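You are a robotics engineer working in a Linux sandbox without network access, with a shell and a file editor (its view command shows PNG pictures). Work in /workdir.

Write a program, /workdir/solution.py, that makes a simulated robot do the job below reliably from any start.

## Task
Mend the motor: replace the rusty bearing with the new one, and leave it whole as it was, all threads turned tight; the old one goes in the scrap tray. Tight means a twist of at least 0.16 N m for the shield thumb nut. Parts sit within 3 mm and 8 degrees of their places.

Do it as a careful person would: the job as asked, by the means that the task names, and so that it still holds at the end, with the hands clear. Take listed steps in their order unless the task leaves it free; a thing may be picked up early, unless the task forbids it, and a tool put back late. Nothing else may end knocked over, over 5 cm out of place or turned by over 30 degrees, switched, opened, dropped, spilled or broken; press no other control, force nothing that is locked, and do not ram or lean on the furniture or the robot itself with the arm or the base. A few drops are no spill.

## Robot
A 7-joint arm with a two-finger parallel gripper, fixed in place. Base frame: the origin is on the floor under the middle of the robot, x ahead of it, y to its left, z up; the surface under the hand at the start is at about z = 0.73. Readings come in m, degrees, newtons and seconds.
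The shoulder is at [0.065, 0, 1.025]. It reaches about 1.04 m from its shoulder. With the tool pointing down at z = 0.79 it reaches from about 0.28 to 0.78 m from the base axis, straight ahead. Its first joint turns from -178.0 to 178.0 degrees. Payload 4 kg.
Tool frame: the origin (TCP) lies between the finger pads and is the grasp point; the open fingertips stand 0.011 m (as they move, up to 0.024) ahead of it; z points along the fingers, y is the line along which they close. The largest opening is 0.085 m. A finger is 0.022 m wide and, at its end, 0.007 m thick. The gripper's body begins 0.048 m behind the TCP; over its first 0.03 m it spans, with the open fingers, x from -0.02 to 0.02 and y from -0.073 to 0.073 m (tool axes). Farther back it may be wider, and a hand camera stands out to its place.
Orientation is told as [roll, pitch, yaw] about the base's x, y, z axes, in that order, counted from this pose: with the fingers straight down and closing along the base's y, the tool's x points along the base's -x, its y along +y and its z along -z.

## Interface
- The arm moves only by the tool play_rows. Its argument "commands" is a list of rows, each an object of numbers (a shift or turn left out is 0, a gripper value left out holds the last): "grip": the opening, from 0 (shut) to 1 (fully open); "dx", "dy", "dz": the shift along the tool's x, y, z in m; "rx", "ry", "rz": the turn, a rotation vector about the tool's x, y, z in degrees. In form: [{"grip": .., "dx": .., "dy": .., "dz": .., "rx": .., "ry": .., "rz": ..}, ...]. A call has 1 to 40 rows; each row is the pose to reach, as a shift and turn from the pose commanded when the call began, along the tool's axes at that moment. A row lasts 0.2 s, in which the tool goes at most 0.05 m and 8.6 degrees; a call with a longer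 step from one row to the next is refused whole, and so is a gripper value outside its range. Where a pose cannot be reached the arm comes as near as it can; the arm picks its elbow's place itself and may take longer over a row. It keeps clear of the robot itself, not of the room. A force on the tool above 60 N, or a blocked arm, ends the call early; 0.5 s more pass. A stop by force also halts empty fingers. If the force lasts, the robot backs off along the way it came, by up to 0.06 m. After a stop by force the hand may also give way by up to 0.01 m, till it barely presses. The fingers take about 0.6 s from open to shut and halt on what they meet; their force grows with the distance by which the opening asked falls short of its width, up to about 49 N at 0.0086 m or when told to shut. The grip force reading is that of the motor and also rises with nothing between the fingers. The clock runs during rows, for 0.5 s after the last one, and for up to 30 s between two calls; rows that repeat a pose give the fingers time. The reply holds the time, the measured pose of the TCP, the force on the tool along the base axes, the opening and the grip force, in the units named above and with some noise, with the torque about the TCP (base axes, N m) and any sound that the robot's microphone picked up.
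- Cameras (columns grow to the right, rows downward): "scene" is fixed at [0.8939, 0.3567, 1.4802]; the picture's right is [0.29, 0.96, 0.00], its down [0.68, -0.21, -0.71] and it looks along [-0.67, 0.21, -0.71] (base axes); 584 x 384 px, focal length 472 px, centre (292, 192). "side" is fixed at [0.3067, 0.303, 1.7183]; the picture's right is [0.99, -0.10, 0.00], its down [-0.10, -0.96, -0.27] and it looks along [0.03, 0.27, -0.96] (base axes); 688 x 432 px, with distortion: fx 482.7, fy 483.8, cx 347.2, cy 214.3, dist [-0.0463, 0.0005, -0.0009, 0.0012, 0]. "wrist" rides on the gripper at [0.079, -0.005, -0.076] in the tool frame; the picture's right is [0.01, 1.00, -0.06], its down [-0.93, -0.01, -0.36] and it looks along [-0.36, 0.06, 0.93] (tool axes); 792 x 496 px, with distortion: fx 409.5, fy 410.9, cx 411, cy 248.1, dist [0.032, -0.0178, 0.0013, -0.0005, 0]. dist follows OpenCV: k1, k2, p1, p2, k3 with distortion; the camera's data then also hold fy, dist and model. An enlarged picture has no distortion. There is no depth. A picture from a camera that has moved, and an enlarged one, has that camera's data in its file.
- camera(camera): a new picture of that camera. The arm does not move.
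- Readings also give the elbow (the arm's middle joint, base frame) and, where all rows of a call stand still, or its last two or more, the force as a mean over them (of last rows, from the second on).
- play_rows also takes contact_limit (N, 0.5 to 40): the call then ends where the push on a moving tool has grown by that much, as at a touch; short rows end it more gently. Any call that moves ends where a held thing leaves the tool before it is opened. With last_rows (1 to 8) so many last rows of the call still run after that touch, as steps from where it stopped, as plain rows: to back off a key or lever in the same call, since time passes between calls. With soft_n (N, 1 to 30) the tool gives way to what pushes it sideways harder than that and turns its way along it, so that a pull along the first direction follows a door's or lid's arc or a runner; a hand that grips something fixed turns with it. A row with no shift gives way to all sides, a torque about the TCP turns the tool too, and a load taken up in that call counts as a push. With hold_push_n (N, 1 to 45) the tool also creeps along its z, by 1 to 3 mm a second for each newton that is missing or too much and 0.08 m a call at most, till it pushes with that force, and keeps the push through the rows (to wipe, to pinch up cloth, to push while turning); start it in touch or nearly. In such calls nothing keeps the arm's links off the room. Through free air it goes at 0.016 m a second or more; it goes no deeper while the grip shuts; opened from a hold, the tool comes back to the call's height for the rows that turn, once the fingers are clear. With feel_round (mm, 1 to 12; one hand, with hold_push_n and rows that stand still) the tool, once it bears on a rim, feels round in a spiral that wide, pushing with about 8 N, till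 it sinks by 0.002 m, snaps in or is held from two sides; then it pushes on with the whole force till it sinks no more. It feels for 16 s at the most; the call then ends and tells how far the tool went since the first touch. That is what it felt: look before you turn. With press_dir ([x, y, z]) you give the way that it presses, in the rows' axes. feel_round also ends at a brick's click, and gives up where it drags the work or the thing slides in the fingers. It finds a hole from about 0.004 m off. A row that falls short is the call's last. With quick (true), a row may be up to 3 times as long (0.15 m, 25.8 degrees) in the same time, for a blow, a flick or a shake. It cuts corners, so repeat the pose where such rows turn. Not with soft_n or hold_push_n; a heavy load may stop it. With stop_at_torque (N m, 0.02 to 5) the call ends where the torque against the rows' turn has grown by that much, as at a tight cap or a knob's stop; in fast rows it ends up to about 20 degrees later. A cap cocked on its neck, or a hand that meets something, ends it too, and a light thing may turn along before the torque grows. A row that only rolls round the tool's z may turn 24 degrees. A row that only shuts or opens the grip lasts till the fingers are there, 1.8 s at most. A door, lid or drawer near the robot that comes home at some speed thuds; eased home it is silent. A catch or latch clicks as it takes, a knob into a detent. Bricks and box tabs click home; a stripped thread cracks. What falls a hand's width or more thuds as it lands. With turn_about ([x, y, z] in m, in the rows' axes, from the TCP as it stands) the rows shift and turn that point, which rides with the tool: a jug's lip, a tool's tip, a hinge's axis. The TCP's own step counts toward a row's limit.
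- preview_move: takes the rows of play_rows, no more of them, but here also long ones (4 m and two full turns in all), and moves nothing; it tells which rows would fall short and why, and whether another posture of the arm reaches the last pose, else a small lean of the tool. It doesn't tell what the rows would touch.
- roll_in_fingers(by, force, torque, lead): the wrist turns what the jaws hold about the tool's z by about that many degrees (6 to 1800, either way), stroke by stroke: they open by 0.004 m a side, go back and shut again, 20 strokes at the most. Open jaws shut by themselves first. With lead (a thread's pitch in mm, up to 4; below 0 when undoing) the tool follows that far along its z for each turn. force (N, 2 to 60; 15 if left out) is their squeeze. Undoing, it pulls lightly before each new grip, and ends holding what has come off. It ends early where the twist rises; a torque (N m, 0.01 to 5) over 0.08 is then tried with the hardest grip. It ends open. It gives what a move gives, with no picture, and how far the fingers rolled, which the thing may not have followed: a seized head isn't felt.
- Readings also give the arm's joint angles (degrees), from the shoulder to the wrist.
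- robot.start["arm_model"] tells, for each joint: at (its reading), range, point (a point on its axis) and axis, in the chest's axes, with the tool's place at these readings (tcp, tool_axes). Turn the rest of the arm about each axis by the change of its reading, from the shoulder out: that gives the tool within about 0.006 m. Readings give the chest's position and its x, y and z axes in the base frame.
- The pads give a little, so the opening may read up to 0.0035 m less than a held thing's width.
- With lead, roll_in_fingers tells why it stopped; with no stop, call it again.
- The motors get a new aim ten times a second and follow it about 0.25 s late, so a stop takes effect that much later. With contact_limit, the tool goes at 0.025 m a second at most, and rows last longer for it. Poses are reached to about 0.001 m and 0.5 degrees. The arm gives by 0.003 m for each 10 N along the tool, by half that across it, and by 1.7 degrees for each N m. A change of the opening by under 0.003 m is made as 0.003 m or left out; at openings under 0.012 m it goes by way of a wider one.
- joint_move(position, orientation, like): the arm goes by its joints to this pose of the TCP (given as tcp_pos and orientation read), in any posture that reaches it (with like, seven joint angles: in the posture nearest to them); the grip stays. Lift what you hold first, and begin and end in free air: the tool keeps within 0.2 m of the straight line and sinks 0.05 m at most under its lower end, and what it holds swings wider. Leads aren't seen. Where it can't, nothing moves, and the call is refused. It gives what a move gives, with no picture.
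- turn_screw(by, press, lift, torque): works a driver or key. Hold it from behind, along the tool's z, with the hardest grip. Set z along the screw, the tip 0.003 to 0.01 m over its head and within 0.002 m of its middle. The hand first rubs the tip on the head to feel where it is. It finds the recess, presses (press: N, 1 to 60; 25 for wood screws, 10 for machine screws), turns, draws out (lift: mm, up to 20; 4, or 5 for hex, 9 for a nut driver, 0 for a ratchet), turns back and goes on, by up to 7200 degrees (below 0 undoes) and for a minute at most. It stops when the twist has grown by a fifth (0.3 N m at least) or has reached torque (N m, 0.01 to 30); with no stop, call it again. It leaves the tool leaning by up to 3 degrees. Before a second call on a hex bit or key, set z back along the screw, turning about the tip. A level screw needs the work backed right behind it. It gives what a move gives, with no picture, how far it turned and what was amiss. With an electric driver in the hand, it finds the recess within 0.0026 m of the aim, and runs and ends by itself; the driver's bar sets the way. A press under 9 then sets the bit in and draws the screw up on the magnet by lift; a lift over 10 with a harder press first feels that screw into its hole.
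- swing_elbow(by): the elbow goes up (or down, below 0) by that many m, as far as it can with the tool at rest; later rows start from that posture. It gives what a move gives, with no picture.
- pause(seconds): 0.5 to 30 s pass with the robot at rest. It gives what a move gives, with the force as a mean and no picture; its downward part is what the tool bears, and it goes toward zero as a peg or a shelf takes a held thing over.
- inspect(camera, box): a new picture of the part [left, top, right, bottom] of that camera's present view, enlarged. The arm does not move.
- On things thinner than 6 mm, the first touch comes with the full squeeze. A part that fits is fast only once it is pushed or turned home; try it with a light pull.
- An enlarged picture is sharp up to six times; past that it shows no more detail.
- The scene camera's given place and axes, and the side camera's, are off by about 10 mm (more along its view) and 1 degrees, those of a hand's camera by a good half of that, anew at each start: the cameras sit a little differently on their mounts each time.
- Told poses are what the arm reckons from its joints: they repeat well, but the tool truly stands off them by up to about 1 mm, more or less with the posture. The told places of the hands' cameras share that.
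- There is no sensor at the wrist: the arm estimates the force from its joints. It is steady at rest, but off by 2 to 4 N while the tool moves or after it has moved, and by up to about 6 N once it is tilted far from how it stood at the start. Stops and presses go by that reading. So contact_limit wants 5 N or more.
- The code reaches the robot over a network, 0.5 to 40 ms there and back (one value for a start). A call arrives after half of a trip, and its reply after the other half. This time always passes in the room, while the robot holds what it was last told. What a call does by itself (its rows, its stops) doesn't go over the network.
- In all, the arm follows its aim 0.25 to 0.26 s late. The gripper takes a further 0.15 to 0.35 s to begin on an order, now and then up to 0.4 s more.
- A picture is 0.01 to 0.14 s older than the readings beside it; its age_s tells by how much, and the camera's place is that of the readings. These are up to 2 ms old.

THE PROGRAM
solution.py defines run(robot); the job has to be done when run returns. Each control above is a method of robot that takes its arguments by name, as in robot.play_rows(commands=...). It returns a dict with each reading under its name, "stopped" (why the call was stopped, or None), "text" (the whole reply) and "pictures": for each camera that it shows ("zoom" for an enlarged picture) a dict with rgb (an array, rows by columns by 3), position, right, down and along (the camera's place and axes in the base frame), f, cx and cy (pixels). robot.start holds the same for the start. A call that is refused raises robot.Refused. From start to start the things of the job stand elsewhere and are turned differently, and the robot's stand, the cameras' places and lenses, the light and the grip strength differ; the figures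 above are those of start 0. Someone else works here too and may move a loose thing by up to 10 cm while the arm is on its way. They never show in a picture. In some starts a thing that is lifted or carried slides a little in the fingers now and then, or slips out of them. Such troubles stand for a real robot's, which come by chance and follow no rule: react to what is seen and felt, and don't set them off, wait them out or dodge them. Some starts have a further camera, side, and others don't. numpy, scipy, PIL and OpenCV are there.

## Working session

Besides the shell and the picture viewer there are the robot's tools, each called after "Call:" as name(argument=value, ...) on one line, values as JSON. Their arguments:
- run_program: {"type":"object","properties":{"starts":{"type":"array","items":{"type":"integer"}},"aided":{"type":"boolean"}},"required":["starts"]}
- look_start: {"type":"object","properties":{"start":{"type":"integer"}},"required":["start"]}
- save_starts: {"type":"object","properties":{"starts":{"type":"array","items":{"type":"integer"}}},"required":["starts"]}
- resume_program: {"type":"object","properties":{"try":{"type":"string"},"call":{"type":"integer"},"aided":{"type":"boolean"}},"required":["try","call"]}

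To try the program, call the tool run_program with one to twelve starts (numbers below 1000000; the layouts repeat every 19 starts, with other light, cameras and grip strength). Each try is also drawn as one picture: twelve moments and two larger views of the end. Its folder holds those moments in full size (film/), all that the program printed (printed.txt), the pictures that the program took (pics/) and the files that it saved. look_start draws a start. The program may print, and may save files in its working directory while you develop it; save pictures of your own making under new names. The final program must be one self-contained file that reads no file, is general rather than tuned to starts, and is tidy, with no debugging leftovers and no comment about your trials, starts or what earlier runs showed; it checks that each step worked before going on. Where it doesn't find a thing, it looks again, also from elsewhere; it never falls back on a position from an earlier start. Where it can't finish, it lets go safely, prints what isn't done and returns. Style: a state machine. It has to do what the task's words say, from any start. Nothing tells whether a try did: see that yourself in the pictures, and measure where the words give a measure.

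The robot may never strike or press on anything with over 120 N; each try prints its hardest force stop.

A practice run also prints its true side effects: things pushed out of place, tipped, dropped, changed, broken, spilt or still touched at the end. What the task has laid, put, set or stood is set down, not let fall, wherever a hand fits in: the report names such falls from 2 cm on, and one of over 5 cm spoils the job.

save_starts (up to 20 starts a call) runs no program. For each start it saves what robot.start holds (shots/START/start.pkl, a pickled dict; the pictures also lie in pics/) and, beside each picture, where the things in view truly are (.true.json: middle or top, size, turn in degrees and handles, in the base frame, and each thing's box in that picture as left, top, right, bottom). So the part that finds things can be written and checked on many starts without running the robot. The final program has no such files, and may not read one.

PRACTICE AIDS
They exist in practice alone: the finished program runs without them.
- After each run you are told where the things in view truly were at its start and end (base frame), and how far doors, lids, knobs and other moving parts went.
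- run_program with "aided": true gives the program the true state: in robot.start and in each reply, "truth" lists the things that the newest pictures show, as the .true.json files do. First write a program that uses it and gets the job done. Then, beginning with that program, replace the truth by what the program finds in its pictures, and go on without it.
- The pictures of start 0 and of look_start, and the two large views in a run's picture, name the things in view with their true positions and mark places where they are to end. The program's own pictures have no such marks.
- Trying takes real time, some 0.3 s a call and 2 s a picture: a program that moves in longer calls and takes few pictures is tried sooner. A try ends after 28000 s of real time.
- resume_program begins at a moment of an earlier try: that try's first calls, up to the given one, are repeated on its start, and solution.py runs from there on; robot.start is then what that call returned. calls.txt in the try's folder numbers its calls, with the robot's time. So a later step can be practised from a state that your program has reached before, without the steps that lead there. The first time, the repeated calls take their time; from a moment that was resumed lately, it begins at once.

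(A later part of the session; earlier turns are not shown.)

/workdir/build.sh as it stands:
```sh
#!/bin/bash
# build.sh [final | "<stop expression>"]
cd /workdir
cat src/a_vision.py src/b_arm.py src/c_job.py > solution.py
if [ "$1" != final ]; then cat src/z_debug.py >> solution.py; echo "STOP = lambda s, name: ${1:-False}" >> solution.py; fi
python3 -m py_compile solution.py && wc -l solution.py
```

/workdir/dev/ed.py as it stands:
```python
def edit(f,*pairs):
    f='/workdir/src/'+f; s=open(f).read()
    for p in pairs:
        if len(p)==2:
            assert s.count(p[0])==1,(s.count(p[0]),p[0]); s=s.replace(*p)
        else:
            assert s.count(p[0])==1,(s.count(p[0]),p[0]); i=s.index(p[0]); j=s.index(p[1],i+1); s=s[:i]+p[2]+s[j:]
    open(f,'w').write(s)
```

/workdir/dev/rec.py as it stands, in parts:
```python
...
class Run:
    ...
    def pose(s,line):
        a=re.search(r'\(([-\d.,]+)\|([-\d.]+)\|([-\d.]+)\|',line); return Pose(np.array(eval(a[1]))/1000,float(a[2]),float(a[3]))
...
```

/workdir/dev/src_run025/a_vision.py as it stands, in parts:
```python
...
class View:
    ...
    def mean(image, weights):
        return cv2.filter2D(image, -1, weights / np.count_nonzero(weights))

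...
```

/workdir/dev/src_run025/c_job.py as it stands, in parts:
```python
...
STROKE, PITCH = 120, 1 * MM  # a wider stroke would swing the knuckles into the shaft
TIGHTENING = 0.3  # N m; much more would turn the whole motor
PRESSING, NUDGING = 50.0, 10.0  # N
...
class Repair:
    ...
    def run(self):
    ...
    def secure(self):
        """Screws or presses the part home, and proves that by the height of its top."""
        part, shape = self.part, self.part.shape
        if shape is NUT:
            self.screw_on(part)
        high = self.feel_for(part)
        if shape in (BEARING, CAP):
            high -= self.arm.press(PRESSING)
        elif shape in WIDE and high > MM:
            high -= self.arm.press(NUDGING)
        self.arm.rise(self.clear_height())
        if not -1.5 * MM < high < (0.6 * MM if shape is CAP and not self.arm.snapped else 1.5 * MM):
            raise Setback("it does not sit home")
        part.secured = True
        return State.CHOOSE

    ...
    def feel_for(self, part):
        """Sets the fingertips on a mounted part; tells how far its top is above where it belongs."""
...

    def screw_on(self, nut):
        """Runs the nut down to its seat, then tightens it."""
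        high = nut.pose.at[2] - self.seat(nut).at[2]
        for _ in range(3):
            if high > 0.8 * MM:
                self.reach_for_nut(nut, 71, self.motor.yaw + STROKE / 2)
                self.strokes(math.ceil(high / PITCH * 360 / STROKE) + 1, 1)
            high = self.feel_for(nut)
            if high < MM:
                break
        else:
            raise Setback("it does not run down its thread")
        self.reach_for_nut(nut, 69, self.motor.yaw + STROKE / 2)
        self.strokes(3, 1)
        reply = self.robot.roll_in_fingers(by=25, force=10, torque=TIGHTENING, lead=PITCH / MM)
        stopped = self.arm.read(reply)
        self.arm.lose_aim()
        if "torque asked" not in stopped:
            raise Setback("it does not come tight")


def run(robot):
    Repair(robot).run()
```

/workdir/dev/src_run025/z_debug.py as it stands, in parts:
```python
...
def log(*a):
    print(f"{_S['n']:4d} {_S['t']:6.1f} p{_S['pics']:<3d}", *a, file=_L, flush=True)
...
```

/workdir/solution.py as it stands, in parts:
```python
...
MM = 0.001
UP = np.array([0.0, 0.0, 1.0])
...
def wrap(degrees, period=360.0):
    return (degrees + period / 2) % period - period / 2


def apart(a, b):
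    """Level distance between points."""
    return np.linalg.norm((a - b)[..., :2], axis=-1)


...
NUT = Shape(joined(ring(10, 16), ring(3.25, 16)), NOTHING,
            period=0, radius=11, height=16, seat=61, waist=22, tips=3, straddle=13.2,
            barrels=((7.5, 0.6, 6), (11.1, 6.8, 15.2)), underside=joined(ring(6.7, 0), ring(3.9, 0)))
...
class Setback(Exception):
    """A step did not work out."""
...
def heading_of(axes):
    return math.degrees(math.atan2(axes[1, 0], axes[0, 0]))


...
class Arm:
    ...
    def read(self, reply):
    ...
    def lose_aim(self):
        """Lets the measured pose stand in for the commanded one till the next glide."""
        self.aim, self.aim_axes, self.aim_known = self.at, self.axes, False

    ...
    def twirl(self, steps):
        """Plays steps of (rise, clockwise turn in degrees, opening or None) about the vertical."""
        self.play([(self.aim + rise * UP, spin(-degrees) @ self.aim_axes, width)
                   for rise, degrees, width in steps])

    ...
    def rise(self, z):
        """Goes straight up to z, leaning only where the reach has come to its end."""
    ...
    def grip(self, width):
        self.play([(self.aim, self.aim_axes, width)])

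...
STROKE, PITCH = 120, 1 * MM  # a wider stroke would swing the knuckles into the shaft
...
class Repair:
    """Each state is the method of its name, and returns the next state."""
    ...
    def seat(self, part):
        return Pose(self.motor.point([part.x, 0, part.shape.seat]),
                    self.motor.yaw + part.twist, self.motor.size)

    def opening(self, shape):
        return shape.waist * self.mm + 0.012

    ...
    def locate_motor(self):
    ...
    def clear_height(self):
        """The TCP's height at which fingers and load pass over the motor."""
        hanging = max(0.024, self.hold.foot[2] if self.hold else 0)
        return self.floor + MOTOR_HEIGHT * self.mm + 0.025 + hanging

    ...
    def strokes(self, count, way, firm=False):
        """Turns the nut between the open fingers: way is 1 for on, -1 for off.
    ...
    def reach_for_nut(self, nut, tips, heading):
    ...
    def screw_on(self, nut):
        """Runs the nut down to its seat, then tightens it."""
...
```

```bash
cd /workdir && for s in 110 111; do echo == $s; grep -n -B4 -A12 'SETBACK' runs/025_start$s/log.txt | grep -v pause | cut -c1-170 | head -48; done
```

```text
== 110
255- 267  478.7 p60      . play_ 8 363.4,476.5,894.6 o 0.2,0.0,-176.8 F 0.7,-1.4,-0.7 w 30.7 78.2 j3 -16   
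256- 268  479.6 p60      . play_ 2 363.1,476.7,924.6 o 0.1,-0.1,-176.9 F 0.8,-1.8,-1.9 w 30.7 79.0 j3 -16   
257- 268  479.6 p60  STATE discard rusty bearing 825
258- 269  481.2 p60      . play_ 9 518.8,426.6,950.3 o -0.8,1.4,-176.8 F -0.8,-1.0,1.6 w 0.0 60.8 j3 -14 stopped in row 6: the held thing left the too thud 
259: 269  481.2 p60  SETBACK locate_tray stopped in row 6: the held thing left the tool; the commanded pose is now the measured one
260: 269  481.2 p60  SETBACK discard stopped in row 6: the held thing left the tool; the commanded pose is now the measured one
261- 269  481.2 p60  STATE recover rusty bearing 827
262- 270  481.9 p60      . play_ 1 519.0,426.6,950.3 o -0.7,1.5,-176.8 F -0.5,-1.4,1.2 w 0.0 60.5 j3 -14   
263- 271  483.2 p60      . play_ 1 519.0,426.5,950.4 o -0.7,1.5,-176.8 F -0.4,-1.4,1.2 w 43.1 0.0 j3 -14   
264- 271  483.2 p60  STATE choose rusty bearing 828
265- 271  483.2 p60  STATE fetch rusty bearing 828
266- 272  483.9 p60      . play_ 1 519.0,426.5,950.4 o -0.7,1.5,-176.8 F -0.4,-1.5,1.2 w 43.1 0.0 j3 -14   
267- 273  484.6 p60      . play_ 1 518.6,427.0,968.6 o -0.1,0.0,-176.7 F 0.6,-1.8,-0.7 w 43.1 0.0 j3 -14   
268- 274  485.3 p60      . joint 0 518.9,426.9,968.8 o -0.1,0.1,-176.7 F 0.5,-2.0,-0.3 w 43.1 0.0 j3 -14   
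270- 277  487.8 p61      . play_ 3 482.4,439.1,924.4 o 0.1,0.0,-156.7 F 0.6,-1.8,0.3 w 43.1 0.0 j3 -18   
271- 278  492.6 p61      . play_ 4 482.5,439.0,817.5 o 0.0,-0.1,-156.8 F -0.2,-0.7,-0.9 w 43.1 0.1 j3 -17   
== 111
200- 206  415.3 p43      . play_ 3 448.4,490.2,831.2 o 0.1,0.0,176.0 F -0.5,-0.7,0.2 w 21.8 93.0 j3 -3   
202- 209  416.3 p45    measure_hold foot 0.0,0.0,27.1  seen -0.3,0.1,26.8 axis -0.1,-0.2 []
203- 210  417.9 p45      . play_ 11 448.1,490.0,803.2 o 0.2,0.0,176.0 F 0.0,-1.3,-0.2 w 0.0 73.2 j3 -3 stopped in row 6: the held thing left the too  
204: 210  417.9 p45  SETBACK park stopped in row 6: the held thing left the tool; the commanded pose is now the measured one
205- 210  417.9 p45  STATE recover first nut 715
206- 211  418.6 p45      . play_ 1 448.1,489.9,803.1 o 0.1,0.0,176.0 F -0.4,-0.5,-0.4 w 0.0 73.0 j3 -3   
207- 212  419.7 p45      . play_ 1 448.1,489.9,803.1 o 0.1,0.0,176.0 F -0.4,-0.6,-0.3 w 34.7 0.0 j3 -3   
208- 213  421.2 p45      . play_ 5 447.9,489.7,925.6 o 0.1,0.0,176.0 F -0.9,0.1,-1.2 w 34.7 0.0 j3 -3   
209- 213  421.2 p45  STATE choose first nut 717
210- 213  421.2 p45  STATE survey shield 717
211- 214  422.7 p45      . play_ 1 448.1,490.0,925.7 o 0.1,0.0,176.0 F -0.3,0.9,-0.6 w 85.3 0.1 j3 -3   
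212- 215  425.3 p45      . play_ 10 109.1,468.7,1004.5 o 0.0,0.2,176.1 F 2.0,0.0,0.1 w 85.3 0.1 j3 -7   
213- 216  426.1 p45      . joint 0 109.6,468.9,1004.3 o 0.1,0.1,176.0 F 2.0,-0.2,-0.1 w 85.3 0.1 j3 -7   
215- 219  430.5 p46      . play_ 14 574.4,428.1,1004.6 o -1.5,1.1,175.9 F -0.1,-0.2,-0.1 w 85.3 0.0 j3 -1   
--
329- 335  582.1 p71    locate (362.4,360.3,744.3|0.0|1.0171|0.0,0.0) []
330- 336  583.3 p71      . play_ 2 362.4,359.7,815.8 o -0.1,-0.2,145.9 F -0.1,1.1,0.0 w 44.9 0.0 j3 7   
331- 337  586.1 p71      . play_ 10 363.0,360.3,772.5 o -0.1,-0.2,146.0 F -0.9,0.1,0.0 w 44.9 0.2 j3 6 stopped in row 10: the force on the tool chan  
332: 337  586.1 p71  SETBACK fetch the fingers met something on their way down
333- 337  586.1 p71  STATE recover new bearing 962
334- 338  586.8 p71      . play_ 1 362.9,360.2,772.5 o -0.1,-0.2,146.0 F -0.8,0.0,-0.1 w 44.9 0.0 j3 6   
335- 339  587.5 p71      . play_ 1 362.9,360.3,772.5 o -0.1,-0.2,146.0 F -1.0,-0.1,0.4 w 44.9 0.1 j3 6   
336- 340  589.2 p71      . play_ 6 363.0,360.4,925.4 o -0.2,-0.2,146.0 F -0.4,-0.1,-1.2 w 44.9 0.0 j3 9   
337- 340  589.2 p71  STATE choose new bearing 967
338- 340  589.2 p71  STATE fetch new bearing 967
339- 341  589.9 p71      . play_ 1 363.3,360.1,925.2 o -0.1,-0.2,146.0 F -0.2,-0.4,-1.2 w 44.9 0.1 j3 9   
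340- 342  591.2 p71      . play_ 4 362.6,360.6,964.6 o -0.1,0.0,176.0 F 1.2,0.2,-0.9 w 44.9 0.1 j3 2   
341- 343  591.9 p71      . joint 0 362.3,360.6,963.8 o -0.1,-0.1,175.8 F 1.0,0.2,-0.7 w 44.9 0.1 j3 2   
343- 346  594.3 p72      . play_ 4 363.2,360.3,925.0 o 0.0,-0.2,145.7 F 0.1,0.0,0.1 w 44.9 0.0 j3 8   
344- 347  599.4 p72      . play_ 4 363.2,360.4,811.8 o 0.0,-0.2,145.9 F 0.0,0.2,0.1 w 44.9 0.1 j3 7   
```

```bash
cd /workdir && cat > dev/exp_tight.py <<'E'
def _yaw(J, nut):
    t = min((t for t in _S["truth"] if t["name"] == "shield thumb nut"), key=lambda t: apart(np.array(t["centre"]), J.seat(nut).at))
    m = [t for t in _S["truth"] if t["name"] == "fan motor"]
    return t["yaw"], m[0]["yaw"] if m else None
def _exp(J, _):
    arm = J.arm; out = []
    for rep in range(2):
        for nut in J.nuts:
            J.part = nut; arm.grip(J.opening(NUT)); J.locate_motor(); d = {"y0": _yaw(J, nut)}
            J.reach_for_nut(nut, 71, J.motor.yaw - STROKE / 2); J.strokes(2, -1, firm=True)
            nut.pose = replace(J.seat(nut), at=J.seat(nut).at + (2.0 if rep == 0 else 0.9) * MM * UP)
            n0 = len(_REC)
            try: J.screw_on(nut); d["ok"] = True
            except Setback as e: d["ok"] = str(e)
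            keep = _S["truth"]; _S["truth"] = _REC[-2][2]["truth"]; d["light"] = _yaw(J, nut); _S["truth"] = keep
            d["end"] = _yaw(J, nut); d["rolled"] = _REC[-1][2].get("fingers rolled")
            J.reach_for_nut(nut, 69, J.motor.yaw); arm.grip(0); d["grip"] = _REC[-1][2]["grip_force"]; curve = []
            for step in [-2] * 4 + [-8] * 4 + [2] * 23:
                arm.twirl([(-PITCH * step / 360, step, None)])
                r = _REC[-1][2]; curve.append((step, r["wrist_torque"][2], *_yaw(J, nut), wrap(heading_of(arm.axes) - heading_of(arm.aim_axes))))
            d["curve"] = curve; out.append(d); pickle.dump(out, open("tight.pkl", "wb"))
            arm.grip(J.opening(NUT)); arm.rise(J.clear_height())
    raise KeyboardInterrupt
Repair.unscrew = _exp
E
./build.sh && cat dev/exp_tight.py >> solution.py
```

```text
1517 solution.py
```

Call:
run_program(starts=[100,101,102,105,109,111], aided=true)

```text
start 100: the program ran to its end; ended at 634 s after 403 calls; force stops 0; side effects: none; picture: runs/026_start100/film.png
truly, at the start (base frame, m): new bearing middle [0.352, 0.492, 0.749], turned 12.0 degrees; motor end shield middle [0.178, 0.554, 0.809], turned 12.0 degrees; motor fan middle [0.176, 0.56, 0.835], turned 12.0 degrees; shield thumb nut middle [0.235, 0.566, 0.814], turned 176.0 degrees; shaft cap middle [0.178, 0.554, 0.864], turned 12.0 degrees; motor scrap top [0.486, 0.514, 0.748], turned 4.0 degrees; fan motor middle [0.178, 0.554, 0.805], turned 12.0 degrees; motor job board middle [0.18, 0.544, 0.739], turned 12.0 degrees
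truly, at the end (base frame, m): new bearing middle [0.352, 0.492, 0.749], turned 12.0 degrees; motor end shield middle [0.177, 0.552, 0.809], turned 12.0 degrees; motor fan middle [0.029, 0.419, 0.766], turned 12.0 degrees; shield thumb nut middle [0.119, 0.54, 0.812], turned -5.0 degrees; shield thumb nut middle [0.235, 0.565, 0.812], turned -12.0 degrees; shaft cap middle [0.298, 0.454, 0.752], turned -4.0 degrees; rusty bearing middle [0.177, 0.552, 0.808], turned 12.0 degrees; motor scrap top [0.486, 0.513, 0.748], turned 4.0 degrees; fan motor middle [0.177, 0.552, 0.805], turned 12.0 degrees; motor job board middle [0.18, 0.544, 0.739], turned 12.0 degrees; scrap tray middle [0.486, 0.513, 0.755], turned 4.0 degrees; motor leaflet middle [0.21, 0.912, 0.866], turned 5.0 degrees
stopped by hook
sim 634.4 real 1207 calls 403 pics 43

start 101: the program ran to its end; ended at 658 s after 407 calls; force stops 0; side effects: none; picture: runs/026_start101/film.png
truly, at the start (base frame, m): new bearing middle [0.525, 0.511, 0.748], turned 5.0 degrees; motor end shield middle [0.361, 0.596, 0.81], turned 5.0 degrees; motor fan middle [0.36, 0.603, 0.837], turned 5.0 degrees; shield thumb nut middle [0.421, 0.601, 0.814], turned -15.0 degrees; shaft cap middle [0.361, 0.596, 0.867], turned 5.0 degrees; motor scrap top [0.657, 0.526, 0.748], turned -69.0 degrees; fan motor middle [0.361, 0.596, 0.806], turned 5.0 degrees; motor job board middle [0.361, 0.587, 0.737], turned 5.0 degrees
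truly, at the end (base frame, m): new bearing middle [0.525, 0.511, 0.748], turned 4.0 degrees; motor end shield middle [0.36, 0.595, 0.81], turned 3.0 degrees; motor fan middle [0.193, 0.483, 0.766], turned 4.0 degrees; shield thumb nut middle [0.299, 0.591, 0.813], turned -23.0 degrees; shield thumb nut middle [0.421, 0.598, 0.813], turned -23.0 degrees; shaft cap middle [0.468, 0.48, 0.751], turned -5.0 degrees; rusty bearing middle [0.36, 0.595, 0.809], turned 4.0 degrees; motor scrap top [0.657, 0.526, 0.748], turned -69.0 degrees; fan motor middle [0.36, 0.595, 0.806], turned 4.0 degrees; motor job board middle [0.361, 0.587, 0.737], turned 4.0 degrees; scrap tray middle [0.657, 0.526, 0.755], turned -69.0 degrees; motor leaflet middle [0.267, 0.883, 0.864], turned 12.0 degrees
stopped by hook
sim 657.7 real 1267 calls 407 pics 45

start 102: the program ran to its end; ended at 635 s after 399 calls; force stops 0; side effects: none; picture: runs/026_start102/film.png
truly, at the start (base frame, m): new bearing middle [0.532, 0.406, 0.753], turned 5.0 degrees; motor end shield middle [0.367, 0.487, 0.812], turned 5.0 degrees; motor fan middle [0.367, 0.494, 0.837], turned 5.0 degrees; shield thumb nut middle [0.309, 0.483, 0.815], turned 5.0 degrees; shield thumb nut middle [0.425, 0.492, 0.817], turned -18.0 degrees; shaft cap middle [0.367, 0.487, 0.866], turned 5.0 degrees; motor scrap top [0.652, 0.403, 0.752], turned -177.0 degrees; blue shirt middle [-0.128, 0.632, 0.784], its own corners (two of the hem, then the upper outer ends) [[-0.035, 0.647, 0.744], [-0.137, 0.612, 0.742], [-0.058, 0.767, 0.752], [-0.054, 0.578, 0.742]], the middle of its top edge [-0.24, 0.655, 0.745], 12% lying open; washing basket middle [-0.138, 0.653, 0.78], turned 95.0 degrees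; fan motor middle [0.367, 0.487, 0.808], turned 5.0 degrees; motor job board middle [0.368, 0.478, 0.742], turned 5.0 degrees
truly, at the end (base frame, m): new bearing middle [0.532, 0.406, 0.753], turned 5.0 degrees; motor end shield middle [0.37, 0.484, 0.812], turned -7.0 degrees; motor fan middle [0.199, 0.382, 0.77], turned 5.0 degrees; shield thumb nut middle [0.312, 0.49, 0.815], turned -62.0 degrees; shield thumb nut middle [0.428, 0.477, 0.815], turned -51.0 degrees; shaft cap middle [0.504, 0.467, 0.755], turned 42.0 degrees; rusty bearing middle [0.37, 0.484, 0.811], turned -7.0 degrees; motor scrap top [0.652, 0.403, 0.752], turned -177.0 degrees; fan motor middle [0.37, 0.484, 0.808], turned -7.0 degrees; motor job board middle [0.368, 0.478, 0.742], turned 5.0 degrees; motor leaflet middle [0.407, 0.765, 0.869], turned 1.0 degrees; scrap tray middle [0.652, 0.403, 0.76], turned -177.0 degrees
stopped by hook
sim 635.4 real 1249 calls 399 pics 43

start 105: the program ran to its end; ended at 621 s after 403 calls; force stops 0; side effects: none; picture: runs/026_start105/film.png
truly, at the start (base frame, m): new bearing middle [0.191, -0.61, 0.753], turned -105.0 degrees; motor end shield middle [0.321, -0.492, 0.812], turned -105.0 degrees; motor fan middle [0.327, -0.493, 0.837], turned -105.0 degrees; shield thumb nut middle [0.307, -0.547, 0.816], turned -153.0 degrees; shaft cap middle [0.321, -0.492, 0.866], turned -105.0 degrees; motor scrap top [0.162, -0.722, 0.752], turned -105.0 degrees; fan motor middle [0.321, -0.492, 0.808], turned -105.0 degrees; motor job board middle [0.312, -0.489, 0.743], turned -105.0 degrees
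truly, at the end (base frame, m): new bearing middle [0.191, -0.61, 0.753], turned -105.0 degrees; motor end shield middle [0.321, -0.491, 0.812], turned -105.0 degrees; motor fan middle [0.271, -0.302, 0.77], turned -105.0 degrees; shield thumb nut middle [0.336, -0.436, 0.815], turned -121.0 degrees; shield thumb nut middle [0.306, -0.547, 0.815], turned -121.0 degrees; shaft cap middle [0.266, -0.616, 0.756], turned -47.0 degrees; rusty bearing middle [0.321, -0.491, 0.811], turned -105.0 degrees; motor scrap top [0.162, -0.722, 0.752], turned -105.0 degrees; fan motor middle [0.321, -0.491, 0.808], turned -105.0 degrees; motor job board middle [0.312, -0.489, 0.743], turned -105.0 degrees; scrap tray middle [0.162, -0.722, 0.759], turned -105.0 degrees; motor leaflet middle [0.621, -0.541, 0.87], turned -113.0 degrees
stopped by hook
sim 620.7 real 1206 calls 403 pics 43

start 109: the program ran to its end; ended at 630 s after 404 calls; force stops 0; side effects: none; picture: runs/026_start109/film.png
truly, at the start (base frame, m): new bearing middle [0.323, 0.554, 0.736], turned 10.0 degrees; motor end shield middle [0.151, 0.619, 0.793], turned 10.0 degrees; motor fan middle [0.149, 0.625, 0.817], turned 10.0 degrees; shield thumb nut middle [0.095, 0.61, 0.798], turned 15.0 degrees; shaft cap middle [0.151, 0.619, 0.845], turned 10.0 degrees; motor scrap top [0.442, 0.564, 0.736], turned -169.0 degrees; fan motor middle [0.151, 0.619, 0.789], turned 10.0 degrees
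truly, at the end (base frame, m): new bearing middle [0.323, 0.554, 0.736], turned 10.0 degrees; motor end shield middle [0.151, 0.619, 0.793], turned 9.0 degrees; motor fan middle [-0.003, 0.498, 0.752], turned 10.0 degrees; shield thumb nut middle [0.096, 0.61, 0.796], turned -12.0 degrees; shield thumb nut middle [0.206, 0.628, 0.796], turned -14.0 degrees; shaft cap middle [0.267, 0.524, 0.739], turned -2.0 degrees; rusty bearing middle [0.151, 0.619, 0.792], turned 9.0 degrees; motor scrap top [0.442, 0.564, 0.736], turned -169.0 degrees; fan motor middle [0.151, 0.619, 0.789], turned 9.0 degrees; motor job board middle [0.152, 0.61, 0.726], turned 10.0 degrees; scrap tray middle [0.442, 0.564, 0.743], turned -169.0 degrees; motor leaflet middle [0.013, 0.869, 0.853], turned 12.0 degrees
stopped by hook
sim 630.4 real 1186 calls 404 pics 43

start 111: the program ran to its end; ended at 631 s after 396 calls; force stops 0; side effects: none; picture: runs/026_start111/film.png
truly, at the start (base frame, m): new bearing middle [0.462, 0.351, 0.75], turned -4.0 degrees; motor end shield middle [0.312, 0.455, 0.812], turned -4.0 degrees; motor fan middle [0.313, 0.461, 0.838], turned -4.0 degrees; shield thumb nut middle [0.251, 0.459, 0.817], turned 37.0 degrees; shield thumb nut middle [0.373, 0.45, 0.815], turned -4.0 degrees; shaft cap middle [0.312, 0.455, 0.869], turned -4.0 degrees; motor scrap top [0.583, 0.342, 0.748], turned 176.0 degrees; blue shirt middle [-0.156, 0.671, 0.781], its own corners (two of the hem, then the upper outer ends) [[-0.061, 0.673, 0.74], [-0.167, 0.653, 0.738], [-0.066, 0.794, 0.749], [-0.091, 0.607, 0.738]], the middle of its top edge [-0.264, 0.711, 0.742], 12% lying open; washing basket middle [-0.162, 0.694, 0.778], turned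 86.0 degrees; fan motor middle [0.312, 0.455, 0.808], turned -4.0 degrees; motor job board middle [0.311, 0.445, 0.739], turned -4.0 degrees
truly, at the end (base frame, m): new bearing middle [0.461, 0.351, 0.75], turned -4.0 degrees; motor end shield middle [0.313, 0.455, 0.812], turned -4.0 degrees; motor fan middle [0.125, 0.373, 0.767], turned -4.0 degrees; shield thumb nut middle [0.252, 0.459, 0.815], turned -23.0 degrees; shield thumb nut middle [0.374, 0.45, 0.815], turned -34.0 degrees; shaft cap middle [0.448, 0.419, 0.752], turned 101.0 degrees; rusty bearing middle [0.313, 0.455, 0.811], turned -4.0 degrees; motor scrap top [0.583, 0.342, 0.748], turned 176.0 degrees; fan motor middle [0.313, 0.455, 0.808], turned -4.0 degrees; motor job board middle [0.311, 0.445, 0.739], turned -4.0 degrees; scrap tray middle [0.583, 0.342, 0.755], turned 176.0 degrees; motor leaflet middle [0.315, 0.747, 0.865], turned -3.0 degrees
stopped by hook
sim 631.1 real 1192 calls 396 pics 36
```

```bash
cd /workdir && cat > dev/tight.py <<'E'
import pickle,sys,glob,numpy as np
w=lambda a:(a+180)%360-180
for f in sorted(glob.glob(f'runs/{sys.argv[1]}_*/tight.pkl')):
    D=pickle.load(open(f,'rb')); A=[];T=[]
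    rel=lambda y:w(y[1]-y[0])
    for d in D:
        c=np.array(d['curve'],float)[10:]; A+=list(w(c[:,3]-c[:,2])); T+=list(c[:,1])
    A,T=np.array(A),np.array(T)
    bins=[(a,T[(A>=a)&(A<a+5)]) for a in range(-15,45,5)]
    m=A>2; p=np.polyfit(A[m],T[m],1)
    print(f.split('/')[1],'grip',D[0]['grip'],'fit',p.round(4),'sd',np.std(T[m]-np.polyval(p,A[m])).round(3),' '.join(f'{a}:{t.mean():.2f}' for a,t in bins if len(t)))
    print('    ',[(int(rel(d['y0'])),int(rel(d['light'])),int(rel(d['end'])),d['rolled'],d['ok'] is True,round(float(np.polyval(p,rel(d['end']))),2)) for d in D])
E
python3 dev/tight.py 026; python3 - <<'E'
import pickle,numpy as np
np.set_printoptions(linewidth=200,suppress=True,precision=2)
for s in (105,102):
    D=pickle.load(open(f'/workdir/runs/026_start{s}/tight.pkl','rb'))
    c=np.array(D[1]['curve'],float); print(c[:,1]); print((c[:,3]-c[:,2]+180)%360-180); print(c[:,3])
E
```

```text
026_start100 grip 39.5 fit [0.001  0.2379] sd 0.101 -15:0.11 -10:0.09 -5:0.13 0:0.17 5:0.17 10:0.28 15:0.32 20:0.24
     [(0, 18, 21, 1.0, True, 0.26), (-164, 11, 24, 25.0, False, 0.26), (19, 9, 19, 1.0, True, 0.26), (23, 11, 24, 9.0, True, 0.26)]
026_start101 grip 37.5 fit [-0.0008  0.3594] sd 0.099 10:0.30 15:0.35 20:0.40 25:0.33
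     [(0, 20, 28, 9.0, True, 0.34), (20, 12, 26, 25.0, False, 0.34), (29, 13, 26, 1.0, True, 0.34), (26, 12, 25, 1.0, True, 0.34)]
026_start102 grip 90.0 fit [ 0.0153 -0.1003] sd 0.161 5:0.14 10:0.17 15:0.10 20:0.28 25:0.26 30:0.34 35:0.42 40:0.56
     [(0, 44, 46, 1.0, True, 0.6), (23, 38, 40, 0.0, True, 0.51), (46, 38, 56, 12.0, True, 0.76), (43, 38, 42, 1.0, True, 0.54)]
026_start105 grip 49.0 fit [-0.0009  0.2452] sd 0.099 -15:0.07 -10:0.07 -5:0.07 0:0.18 5:0.23 10:0.25 15:0.30 20:0.19
     [(0, 10, 23, 25.0, False, 0.22), (48, 4, 11, 25.0, False, 0.24), (22, 4, 13, 25.0, False, 0.23), (16, 4, 11, 25.0, False, 0.24)]
026_start109 grip 56.5 fit [0.0138 0.1034] sd 0.076 -15:0.03 -10:0.04 -5:0.07 0:0.10 5:0.22 10:0.28 15:0.35 20:0.38
     [(-5, 21, 21, 1.0, True, 0.39), (0, 19, 19, 1.0, True, 0.37), (23, 18, 19, 1.0, True, 0.37), (21, 18, 24, 1.0, True, 0.43)]
026_start111 grip 92.9 fit [0.0143 0.0103] sd 0.115 -15:0.04 -10:-0.03 -5:-0.07 0:-0.08 5:0.18 10:0.20 15:0.24 20:0.29 25:0.43 30:0.43 35:0.48 40:0.65
     [(-41, 15, 25, 7.0, True, 0.37), (0, 13, 31, 8.0, True, 0.45), (22, 12, 14, 1.0, True, 0.21), (44, 13, 31, 13.0, True, 0.45)]
[-0.04 -0.05 -0.07 -0.08  0.02  0.1  -0.01 -0.04 -0.01 -0.02  0.01  0.    0.02  0.06  0.1   0.06  0.18  0.    0.1   0.1   0.12  0.23  0.24  0.22  0.36  0.35  0.34  0.32  0.28  0.28  0.34]
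[ 11.  11.  10.   8.   0.  -9. -16. -24. -22. -21. -19. -17. -15. -13. -11.  -8.  -7.  -5.  -3.  -1.   1.   3.   4.   6.   7.   9.  10.  12.  13.  15.  16.]
[-105. -105. -105. -105. -105. -105. -105. -105. -105. -105. -105. -105. -105. -105. -105. -105. -105. -105. -105. -105. -105. -105. -105. -105. -105. -105. -105. -105. -105. -105. -105.]
[-0.46 -0.41 -0.25 -0.51  0.1   0.12 -0.01  0.12 -0.02  0.02  0.05  0.22 -0.07  0.36  0.28  0.2   0.42  0.25  0.52  0.5   0.2   0.59  0.47  0.24  0.5   0.34  0.38  0.47  0.7   0.66  0.69]
[39. 37. 36. 34. 26. 18. 10.  2.  3.  5.  7.  9. 11. 13. 14. 16. 18. 20. 22. 24. 25. 27. 29. 31. 33. 35. 36. 38. 40. 42. 44.]
[2. 2. 2. 2. 2. 2. 2. 2. 1. 1. 1. 1. 1. 1. 1. 1. 1. 1. 1. 1. 0. 0. 0. 0. 0. 0. 0. 0. 0. 0. 0.]
```

```bash
cd /workdir && python3 - <<'E'
import pickle,glob,numpy as np
np.set_printoptions(linewidth=200,suppress=True,precision=2)
for f in sorted(glob.glob('runs/019_*/rec.pkl')):
    R=pickle.load(open(f,'rb'))
    o=[]
    for i,(n,k,r) in enumerate(R):
        if n=='roll_in_fingers' and not isinstance(r,str):
            my=lambda r:[t['yaw'] for t in r.get('truth') or () if t['name']=='fan motor']
            o.append((k['by'],k['force'],k.get('torque'),r.get('fingers rolled'),(r['stopped'] or '')[-16:],my(R[i-1][2]),my(r)))
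    print(f[5:16],max(r['grip_force'] for n,k,r in R if isinstance(r,dict) and 'grip_force' in r),o[:3])
# noise structure
for s in (100,101,102,105,109,111):
    R=pickle.load(open(f'runs/026_start{s}/rec.pkl','rb'))
    D=pickle.load(open(f'runs/026_start{s}/tight.pkl','rb'))
    res=[]
    for d in D:
        c=np.array(d['curve'],float); res+=list(np.diff(c[12:,1],2)/6**.5)
    ws=[r['gripper_width'] for n,k,r in R if n=='play_rows' and len(k['commands'])==1 and abs(k['commands'][0]['rz'])>1.9]
    l=[x for x in open(f'runs/026_start{s}/log.txt') if ' err ' in x][0]; sz=float(l.split('|')[2])
    print(s,'white sd',np.std(res).round(3),'width-waist',(np.percentile(ws,[5,50,95])*1000-22*sz))
E
```

```text
019_start40 52.4 [(450, 20, 0.25, 21.0, 'torque asked for', [-9.0], [-9.0]), (450, 20, 0.25, 2.0, 'torque asked for', [-9.0], [-9.0])]
019_start41 71.8 [(450, 20, 0.25, 1.0, 'torque asked for', [-3.0], [-3.0]), (450, 20, 0.25, 0.0, 'torque asked for', [-3.0], [-3.0])]
019_start42 90.7 [(450, 20, 0.25, 0.0, 'torque asked for', [-4.0], [-3.0]), (450, 20, 0.25, 0.0, 'torque asked for', [-4.0], [-4.0])]
019_start43 0.2 []
019_start44 33.6 [(450, 20, 0.25, 1.0, 'torque asked for', [3.0], [3.0]), (450, 20, 0.25, 0.0, 'torque asked for', [2.0], [3.0])]
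019_start45 75.4 [(450, 20, 0.25, 0.0, 'torque asked for', [4.0], [4.0]), (450, 20, 0.25, 0.0, 'torque asked for', [4.0], [4.0])]
019_start46 72.5 [(450, 20, 0.25, 0.0, 'torque asked for', [-80.0], [-80.0])]
019_start47 81.5 [(450, 20, 0.25, 0.0, 'torque asked for', [4.0], [4.0]), (450, 20, 0.25, 6.0, 'torque asked for', [4.0], [4.0])]
019_start48 93.5 [(450, 20, 0.25, 1.0, 'torque asked for', [-103.0], [-103.0]), (450, 20, 0.25, 1.0, 'torque asked for', [-103.0], [-103.0])]
019_start49 97.3 [(450, 20, 0.25, 0.0, 'torque asked for', [10.0], [10.0]), (450, 20, 0.25, 0.0, 'torque asked for', [10.0], [10.0])]
019_start50 76.6 [(450, 20, 0.25, 0.0, 'torque asked for', [3.0], [3.0]), (450, 20, 0.25, 0.0, 'torque asked for', [2.0], [3.0])]
019_start58 45.7 [(450, 20, 0.25, 0.0, 'torque asked for', [12.0], [12.0]), (450, 20, 0.25, 1.0, 'torque asked for', [12.0], [12.0])]
100 white sd 0.037 width-waist [-0.76 -0.56 -0.06]
101 white sd 0.061 width-waist [-0.76 -0.26 -0.06]
102 white sd 0.145 width-waist [-0.99 -0.59 -0.19]
105 white sd 0.05 width-waist [-0.72 -0.72  0.02]
109 white sd 0.093 width-waist [-0.54 -0.54 -0.14]
111 white sd 0.081 width-waist [-0.61 -0.31 -0.01]
```

```bash
cd /workdir && python3 - <<'E'
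import sys; sys.path.insert(0,'dev')
from ed import edit
edit('c_job.py',("    def screw_on(self, nut):","\n\ndef run(robot)",'''    def screw_on(self, nut):
        """Runs the nut down till it stands about a turn above its seat."""
        turns = (nut.pose.at[2] - self.seat(nut).at[2]) / PITCH
        for _ in range(4):
            if turns < 2.2:
                return
            self.reach_for_nut(nut, 71, self.motor.yaw + STROKE / 2)
            self.strokes(int((turns - 1.2) * 360 / STROKE), 1)
            turns = self.feel_for(nut) / PITCH
        raise Setback("it does not run down its thread")

    def tighten(self, nut):
        """Turns the nut on till the wrist has felt the tightening torque twice at the same place."""
        felt = False
        for force in (20, 20, 30, 30, 45, 45):
            self.reach_for_nut(nut, 69.5, self.motor.yaw + STROKE / 2)
            reply = self.robot.roll_in_fingers(by=720, force=force, torque=TIGHTENING, lead=PITCH / MM)
            felt_before, felt = felt, "torque asked" in self.arm.read(reply)
            self.arm.lose_aim()
            if felt_before and felt and abs(reply["fingers rolled"]) < 10:
                return
        raise Setback("it does not come tight")
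'''),
("            self.screw_on(part)\n","            self.screw_on(part)\n            self.tighten(part)\n"),
("TIGHTENING = 0.3 ","TIGHTENING = 0.27 "))
s=open('dev/exp_tight.py').read()
s=s.replace("J.strokes(2, -1, firm=True)","J.strokes(2, -1, firm=True); J.strokes(1, -1)").replace("try: J.screw_on(nut);","try: J.tighten(nut);")
s=s.replace('keep = _S["truth"]; _S["truth"] = _REC[-2][2]["truth"]; d["light"] = _yaw(J, nut); _S["truth"] = keep','keep = _S["truth"]; d["rolls"] = []\n            for n, k, r in _REC[n0:]:\n                if n == "roll_in_fingers": _S["truth"] = r["truth"]; d["rolls"].append((r.get("fingers rolled"), r.get("strokes"), (r["stopped"] or "-")[-30:], _yaw(J, nut), r["orientation"][2]))\n            _S["truth"] = keep')
s=s.replace("[2] * 23","[2] * 20")
open('dev/exp_tight.py','w').write(s)
s=open('dev/tight.py').read()
s=s[:s.index("    print('    ',")]+"    for d in D: print('    ',d['ok'] is True,int(w(d['end'][1]-d['y0'][1])),[(int(a),'T' if 'asked' in c else c,int(rel(y))) for a,b,c,y,o in d['rolls']],round(np.mean([c[1] for c in d['curve'][-3:]]),2))\n"
open('dev/tight.py','w').write(s)
E
./build.sh && cat dev/exp_tight.py >> solution.py
```

```text
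1521 solution.py
```

Call:
run_program(starts=[100,102,105,111,44,46], aided=true)

```text
start 100: the program ran to its end; ended at 390 s after 251 calls; force stops 0; side effects: none; picture: runs/027_start100/film.png
truly, at the start (base frame, m): new bearing middle [0.352, 0.492, 0.749], turned 12.0 degrees; motor end shield middle [0.178, 0.554, 0.809], turned 12.0 degrees; motor fan middle [0.176, 0.56, 0.835], turned 12.0 degrees; shield thumb nut middle [0.235, 0.566, 0.814], turned 176.0 degrees; shaft cap middle [0.178, 0.554, 0.864], turned 12.0 degrees; motor scrap top [0.486, 0.514, 0.748], turned 4.0 degrees; fan motor middle [0.178, 0.554, 0.805], turned 12.0 degrees; motor job board middle [0.18, 0.544, 0.739], turned 12.0 degrees
truly, at the end (base frame, m): new bearing middle [0.352, 0.492, 0.749], turned 12.0 degrees; motor end shield middle [0.177, 0.553, 0.809], turned 12.0 degrees; motor fan middle [0.028, 0.419, 0.766], turned 12.0 degrees; shield thumb nut middle [0.119, 0.541, 0.812], turned -15.0 degrees; shield thumb nut middle [0.234, 0.565, 0.813], turned 176.0 degrees; shaft cap middle [0.297, 0.454, 0.752], turned -4.0 degrees; rusty bearing middle [0.177, 0.553, 0.808], turned 12.0 degrees; motor scrap top [0.486, 0.514, 0.748], turned 4.0 degrees; fan motor middle [0.177, 0.553, 0.805], turned 12.0 degrees; motor job board middle [0.18, 0.544, 0.739], turned 12.0 degrees; scrap tray middle [0.486, 0.514, 0.755], turned 4.0 degrees; motor leaflet middle [0.21, 0.912, 0.866], turned 5.0 degrees
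TAKE_OFF, second nut: the move left the arm's reach
RECOVER, second nut: the move left the arm's reach
RECOVER, second nut: the move left the arm's reach
SURVEY, second nut: the move left the arm's reach
SURVEY, second nut: the move left the arm's reach
SURVEY, second nut: the move left the arm's reach
SURVEY, second nut: the move left the arm's reach
SURVEY, second nut: the move left the arm's reach
SURVEY, second nut: the move left the arm's reach
Not done: the new bearing is not in place; the second nut is not in place; the fan is not in place; the cap is not in place; the rusty bearing is not in the tray
sim 390.0 real 626 calls 251 pics 39

start 102: the program ran to its end; ended at 710 s after 395 calls; force stops 0; side effects: none; picture: runs/027_start102/film.png
truly, at the start (base frame, m): new bearing middle [0.532, 0.406, 0.753], turned 5.0 degrees; motor end shield middle [0.367, 0.487, 0.812], turned 5.0 degrees; motor fan middle [0.367, 0.494, 0.837], turned 5.0 degrees; shield thumb nut middle [0.309, 0.483, 0.815], turned 5.0 degrees; shield thumb nut middle [0.425, 0.492, 0.817], turned -18.0 degrees; shaft cap middle [0.367, 0.487, 0.866], turned 5.0 degrees; motor scrap top [0.652, 0.403, 0.752], turned -177.0 degrees; blue shirt middle [-0.128, 0.632, 0.784], its own corners (two of the hem, then the upper outer ends) [[-0.035, 0.647, 0.744], [-0.137, 0.612, 0.742], [-0.058, 0.767, 0.752], [-0.054, 0.578, 0.742]], the middle of its top edge [-0.24, 0.655, 0.745], 12% lying open; washing basket middle [-0.138, 0.653, 0.78], turned 95.0 degrees; fan motor middle [0.367, 0.487, 0.808], turned 5.0 degrees; motor job board middle [0.368, 0.478, 0.742], turned 5.0 degrees
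truly, at the end (base frame, m): new bearing middle [0.532, 0.407, 0.753], turned 5.0 degrees; motor end shield middle [0.373, 0.484, 0.812], turned -3.0 degrees; motor fan middle [0.199, 0.383, 0.77], turned 5.0 degrees; shield thumb nut middle [0.314, 0.486, 0.815], turned -26.0 degrees; shield thumb nut middle [0.431, 0.481, 0.815], turned -43.0 degrees; shaft cap middle [0.509, 0.469, 0.755], turned 40.0 degrees; rusty bearing middle [0.373, 0.484, 0.811], turned -3.0 degrees; motor scrap top [0.652, 0.404, 0.752], turned -177.0 degrees; fan motor middle [0.373, 0.484, 0.808], turned -3.0 degrees; motor job board middle [0.368, 0.478, 0.742], turned 5.0 degrees; motor leaflet middle [0.407, 0.765, 0.869], turned 1.0 degrees; scrap tray middle [0.652, 0.404, 0.76], turned -177.0 degrees
stopped by hook
sim 710.0 real 1398 calls 395 pics 43

start 105: the program ran to its end; ended at 607 s after 372 calls; force stops 0; side effects: none; picture: runs/027_start105/film.png
truly, at the start (base frame, m): new bearing middle [0.191, -0.61, 0.753], turned -105.0 degrees; motor end shield middle [0.321, -0.492, 0.812], turned -105.0 degrees; motor fan middle [0.327, -0.493, 0.837], turned -105.0 degrees; shield thumb nut middle [0.307, -0.547, 0.816], turned -153.0 degrees; shaft cap middle [0.321, -0.492, 0.866], turned -105.0 degrees; motor scrap top [0.162, -0.722, 0.752], turned -105.0 degrees; fan motor middle [0.321, -0.492, 0.808], turned -105.0 degrees; motor job board middle [0.312, -0.489, 0.743], turned -105.0 degrees
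truly, at the end (base frame, m): new bearing middle [0.191, -0.61, 0.753], turned -105.0 degrees; motor end shield middle [0.321, -0.492, 0.812], turned -104.0 degrees; motor fan middle [0.271, -0.302, 0.77], turned -105.0 degrees; shield thumb nut middle [0.335, -0.436, 0.815], turned -117.0 degrees; shield thumb nut middle [0.307, -0.548, 0.815], turned -117.0 degrees; shaft cap middle [0.266, -0.616, 0.756], turned -47.0 degrees; rusty bearing middle [0.321, -0.492, 0.811], turned -104.0 degrees; motor scrap top [0.162, -0.722, 0.752], turned -105.0 degrees; fan motor middle [0.321, -0.492, 0.808], turned -104.0 degrees; motor job board middle [0.312, -0.489, 0.743], turned -105.0 degrees; scrap tray middle [0.162, -0.722, 0.759], turned -105.0 degrees; motor leaflet middle [0.621, -0.541, 0.87], turned -113.0 degrees
stopped by hook
sim 607.3 real 1220 calls 372 pics 43

start 111: the program ran to its end; ended at 263 s after 178 calls; force stops 0; side effects: none; picture: runs/027_start111/film.png
truly, at the start (base frame, m): new bearing middle [0.462, 0.351, 0.75], turned -4.0 degrees; motor end shield middle [0.312, 0.455, 0.812], turned -4.0 degrees; motor fan middle [0.313, 0.461, 0.838], turned -4.0 degrees; shield thumb nut middle [0.251, 0.459, 0.817], turned 37.0 degrees; shield thumb nut middle [0.373, 0.45, 0.815], turned -4.0 degrees; shaft cap middle [0.312, 0.455, 0.869], turned -4.0 degrees; motor scrap top [0.583, 0.342, 0.748], turned 176.0 degrees; blue shirt middle [-0.156, 0.671, 0.781], its own corners (two of the hem, then the upper outer ends) [[-0.061, 0.673, 0.74], [-0.167, 0.653, 0.738], [-0.066, 0.794, 0.749], [-0.091, 0.607, 0.738]], the middle of its top edge [-0.264, 0.711, 0.742], 12% lying open; washing basket middle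 [-0.162, 0.694, 0.778], turned 86.0 degrees; fan motor middle [0.312, 0.455, 0.808], turned -4.0 degrees; motor job board middle [0.311, 0.445, 0.739], turned -4.0 degrees
truly, at the end (base frame, m): new bearing middle [0.462, 0.351, 0.75], turned -4.0 degrees; motor end shield middle [0.312, 0.455, 0.812], turned -4.0 degrees; motor fan middle [0.124, 0.377, 0.767], turned -4.0 degrees; shield thumb nut middle [0.251, 0.459, 0.816], turned 38.0 degrees; shield thumb nut middle [0.373, 0.45, 0.815], turned -4.0 degrees; shaft cap middle [0.448, 0.419, 0.752], turned 101.0 degrees; rusty bearing middle [0.312, 0.455, 0.811], turned -4.0 degrees; motor scrap top [0.583, 0.342, 0.748], turned 176.0 degrees; fan motor middle [0.312, 0.455, 0.808], turned -4.0 degrees; motor job board middle [0.311, 0.445, 0.739], turned -4.0 degrees; motor leaflet middle [0.315, 0.747, 0.865], turned -3.0 degrees; scrap tray middle [0.583, 0.342, 0.755], turned 176.0 degrees
TAKE_OFF, first nut: the move left the arm's reach
SURVEY, second nut: the move left the arm's reach
SURVEY, second nut: the move left the arm's reach
SURVEY, second nut: the move left the arm's reach
SURVEY, second nut: the move left the arm's reach
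SURVEY, second nut: the move left the arm's reach
SURVEY, second nut: the move left the arm's reach
Not done: the new bearing is not in place; the second nut is not in place; the fan is not in place; the cap is not in place; the rusty bearing is not in the tray
sim 263.2 real 334 calls 178 pics 31

start 44: the program ran to its end; ended at 650 s after 377 calls; force stops 0; side effects: none; picture: runs/027_start44/film.png
truly, at the start (base frame, m): new bearing middle [0.525, 0.51, 0.748], turned 4.0 degrees; motor end shield middle [0.361, 0.596, 0.81], turned 4.0 degrees; motor fan middle [0.36, 0.603, 0.837], turned 4.0 degrees; shield thumb nut middle [0.3, 0.591, 0.813], turned 4.0 degrees; shield thumb nut middle [0.422, 0.601, 0.814], turned -16.0 degrees; shaft cap middle [0.361, 0.596, 0.867], turned 4.0 degrees; motor scrap top [0.657, 0.526, 0.748], turned -69.0 degrees; fan motor middle [0.361, 0.596, 0.806], turned 4.0 degrees; motor job board middle [0.362, 0.586, 0.737], turned 4.0 degrees
truly, at the end (base frame, m): new bearing middle [0.525, 0.511, 0.748], turned 4.0 degrees; motor end shield middle [0.36, 0.597, 0.81], turned 4.0 degrees; motor fan middle [0.193, 0.485, 0.766], turned 4.0 degrees; shield thumb nut middle [0.299, 0.593, 0.813], turned -17.0 degrees; shield thumb nut middle [0.421, 0.601, 0.813], turned -13.0 degrees; shaft cap middle [0.472, 0.485, 0.751], turned 6.0 degrees; rusty bearing middle [0.36, 0.597, 0.809], turned 4.0 degrees; motor scrap top [0.657, 0.526, 0.748], turned -69.0 degrees; fan motor middle [0.36, 0.597, 0.806], turned 4.0 degrees; motor job board middle [0.362, 0.587, 0.737], turned 4.0 degrees; scrap tray middle [0.657, 0.526, 0.755], turned -69.0 degrees; motor leaflet middle [0.268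, 0.883, 0.864], turned 12.0 degrees
stopped by hook
sim 650.1 real 1256 calls 377 pics 45

start 46: the program ran to its end; ended at 587 s after 366 calls; force stops 0; side effects: none; picture: runs/027_start46/film.png
truly, at the start (base frame, m): new bearing middle [0.431, 0.47, 0.748], turned 13.0 degrees; motor end shield middle [0.264, 0.528, 0.806], turned 13.0 degrees; motor fan middle [0.263, 0.534, 0.831], turned 13.0 degrees; shield thumb nut middle [0.32, 0.541, 0.809], turned 13.0 degrees; shaft cap middle [0.264, 0.528, 0.86], turned 13.0 degrees; motor scrap top [0.545, 0.497, 0.747], turned 13.0 degrees; scrap tray middle [0.545, 0.497, 0.754], turned 13.0 degrees; fan motor middle [0.264, 0.528, 0.802], turned 13.0 degrees; motor job board middle [0.267, 0.519, 0.738], turned 13.0 degrees
truly, at the end (base frame, m): new bearing middle [0.431, 0.47, 0.748], turned 13.0 degrees; motor end shield middle [0.266, 0.529, 0.806], turned 14.0 degrees; motor fan middle [0.116, 0.398, 0.764], turned 13.0 degrees; shield thumb nut middle [0.21, 0.515, 0.809], turned -4.0 degrees; shield thumb nut middle [0.321, 0.542, 0.809], turned -1.0 degrees; shaft cap middle [0.4, 0.528, 0.751], turned 127.0 degrees; rusty bearing middle [0.266, 0.529, 0.805], turned 14.0 degrees; motor scrap top [0.545, 0.497, 0.747], turned 13.0 degrees; fan motor middle [0.266, 0.529, 0.802], turned 14.0 degrees; motor job board middle [0.267, 0.519, 0.738], turned 13.0 degrees; scrap tray middle [0.545, 0.497, 0.754], turned 13.0 degrees; motor leaflet middle [0.136, 0.803, 0.865], turned 6.0 degrees
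stopped by hook
sim 586.6 real 1133 calls 366 pics 43
```

```bash
cd /workdir && python3 dev/tight.py 027 | cut -c1-170; python3 - <<'E'
import pickle
for s in (111,100):
    R=pickle.load(open(f'/workdir/runs/027_start{s}/rec.pkl','rb'))
    i=[i for i,(n,k,r) in enumerate(R) if isinstance(r,dict) and 'out of reach' in r['text']][0]
    for n,k,r in R[i-6:i+5]:
        if isinstance(r,str): print(n,r); continue
        print(n,len(k.get('commands',())),r['tcp_pos'],r['orientation'],r['joint angles'],r.get('fingers rolled'),r.get('strokes'),[l[:200] for l in r['text'].split('\n') if 'reach' in l])
    print()
E
```

```text
027_start100 grip 40.2 fit [-3.000e-04  3.629e-01] sd 0.107 10:0.31 15:0.34 20:0.48 25:0.31
     True 0 [(389, 'T', 19), (11, 'T', 26), (1, 'T', 26)] 0.23
027_start102 grip 89.6 fit [ 0.0145 -0.0546] sd 0.173 -10:0.04 -5:0.12 0:0.12 5:0.21 10:0.01 15:0.18 20:0.29 25:0.25 30:0.49 35:0.49 40:0.54
     True -2 [(341, 'T', 17), (10, 'T', 33), (10, 'T', 51), (0, 'T', 54)] 0.6
     True -1 [(720, '-', 19), (331, 'T', 16), (10, 'T', 27), (13, 'T', 45), (0, 'T', 46)] 0.59
     True 1 [(312, 'T', 27), (0, 'T', 26)] 0.13
     True -2 [(331, 'T', 21), (7, 'T', 42)] 0.46
027_start105 grip 49.4 fit [0.0172 0.107 ] sd 0.123 -15:-0.01 -10:0.02 -5:0.10 0:0.17 5:0.22 10:0.31
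     True 0 [(352, 'T', 19), (2, 'T', 20)] 0.19
     True 1 [(684, 'T', 17), (2, 'T', 20)] 0.5
     True 0 [(352, 'T', 16), (1, 'T', 21)] 0.33
     True 0 [(352, 'T', 16), (2, 'T', 18)] 0.21
027_start44 grip 33.0 fit [0.011  0.1588] sd 0.071 -15:0.05 -10:0.09 -5:0.17 0:0.21 5:0.25 10:0.27 15:0.30 20:0.40 25:0.48 30:0.54 35:0.55
     True 0 [(384, 'T', 29), (11, 'T', 34), (0, 'T', 34)] 0.56
     True 0 [(710, 'T', 13), (2, 'T', 17)] 0.36
     True 0 [(312, 'T', 18), (7, 'T', 26)] 0.39
     True 0 [(350, 'T', 21), (1, 'T', 19)] 0.33
027_start46 grip 71.7 fit [ 0.0132 -0.0171] sd 0.114 -15:0.02 -10:-0.04 -5:0.00 0:0.07 5:0.08 10:0.14 15:0.21
     True 0 [(371, 'T', 21), (1, 'T', 19)] 0.19
     True 0 [(330, 'T', 17), (8, 'T', 28)] 0.14
     True 0 [(332, 'T', 15), (1, 'T', 27)] 0.19
     True 1 [(331, 'T', 16), (1, 'T', 18)] 0.2
pause 0 [0.3284, 0.5098, 0.9502] [0.0, 0.0, -9.7] [62.3, 40.5, 0.4, 65.1, -0.3, 74.3, 108.4] None None []Traceback (most recent call last):
  File "<stdin>", line 7, in <module>
KeyError: 'tcp_pos'
```

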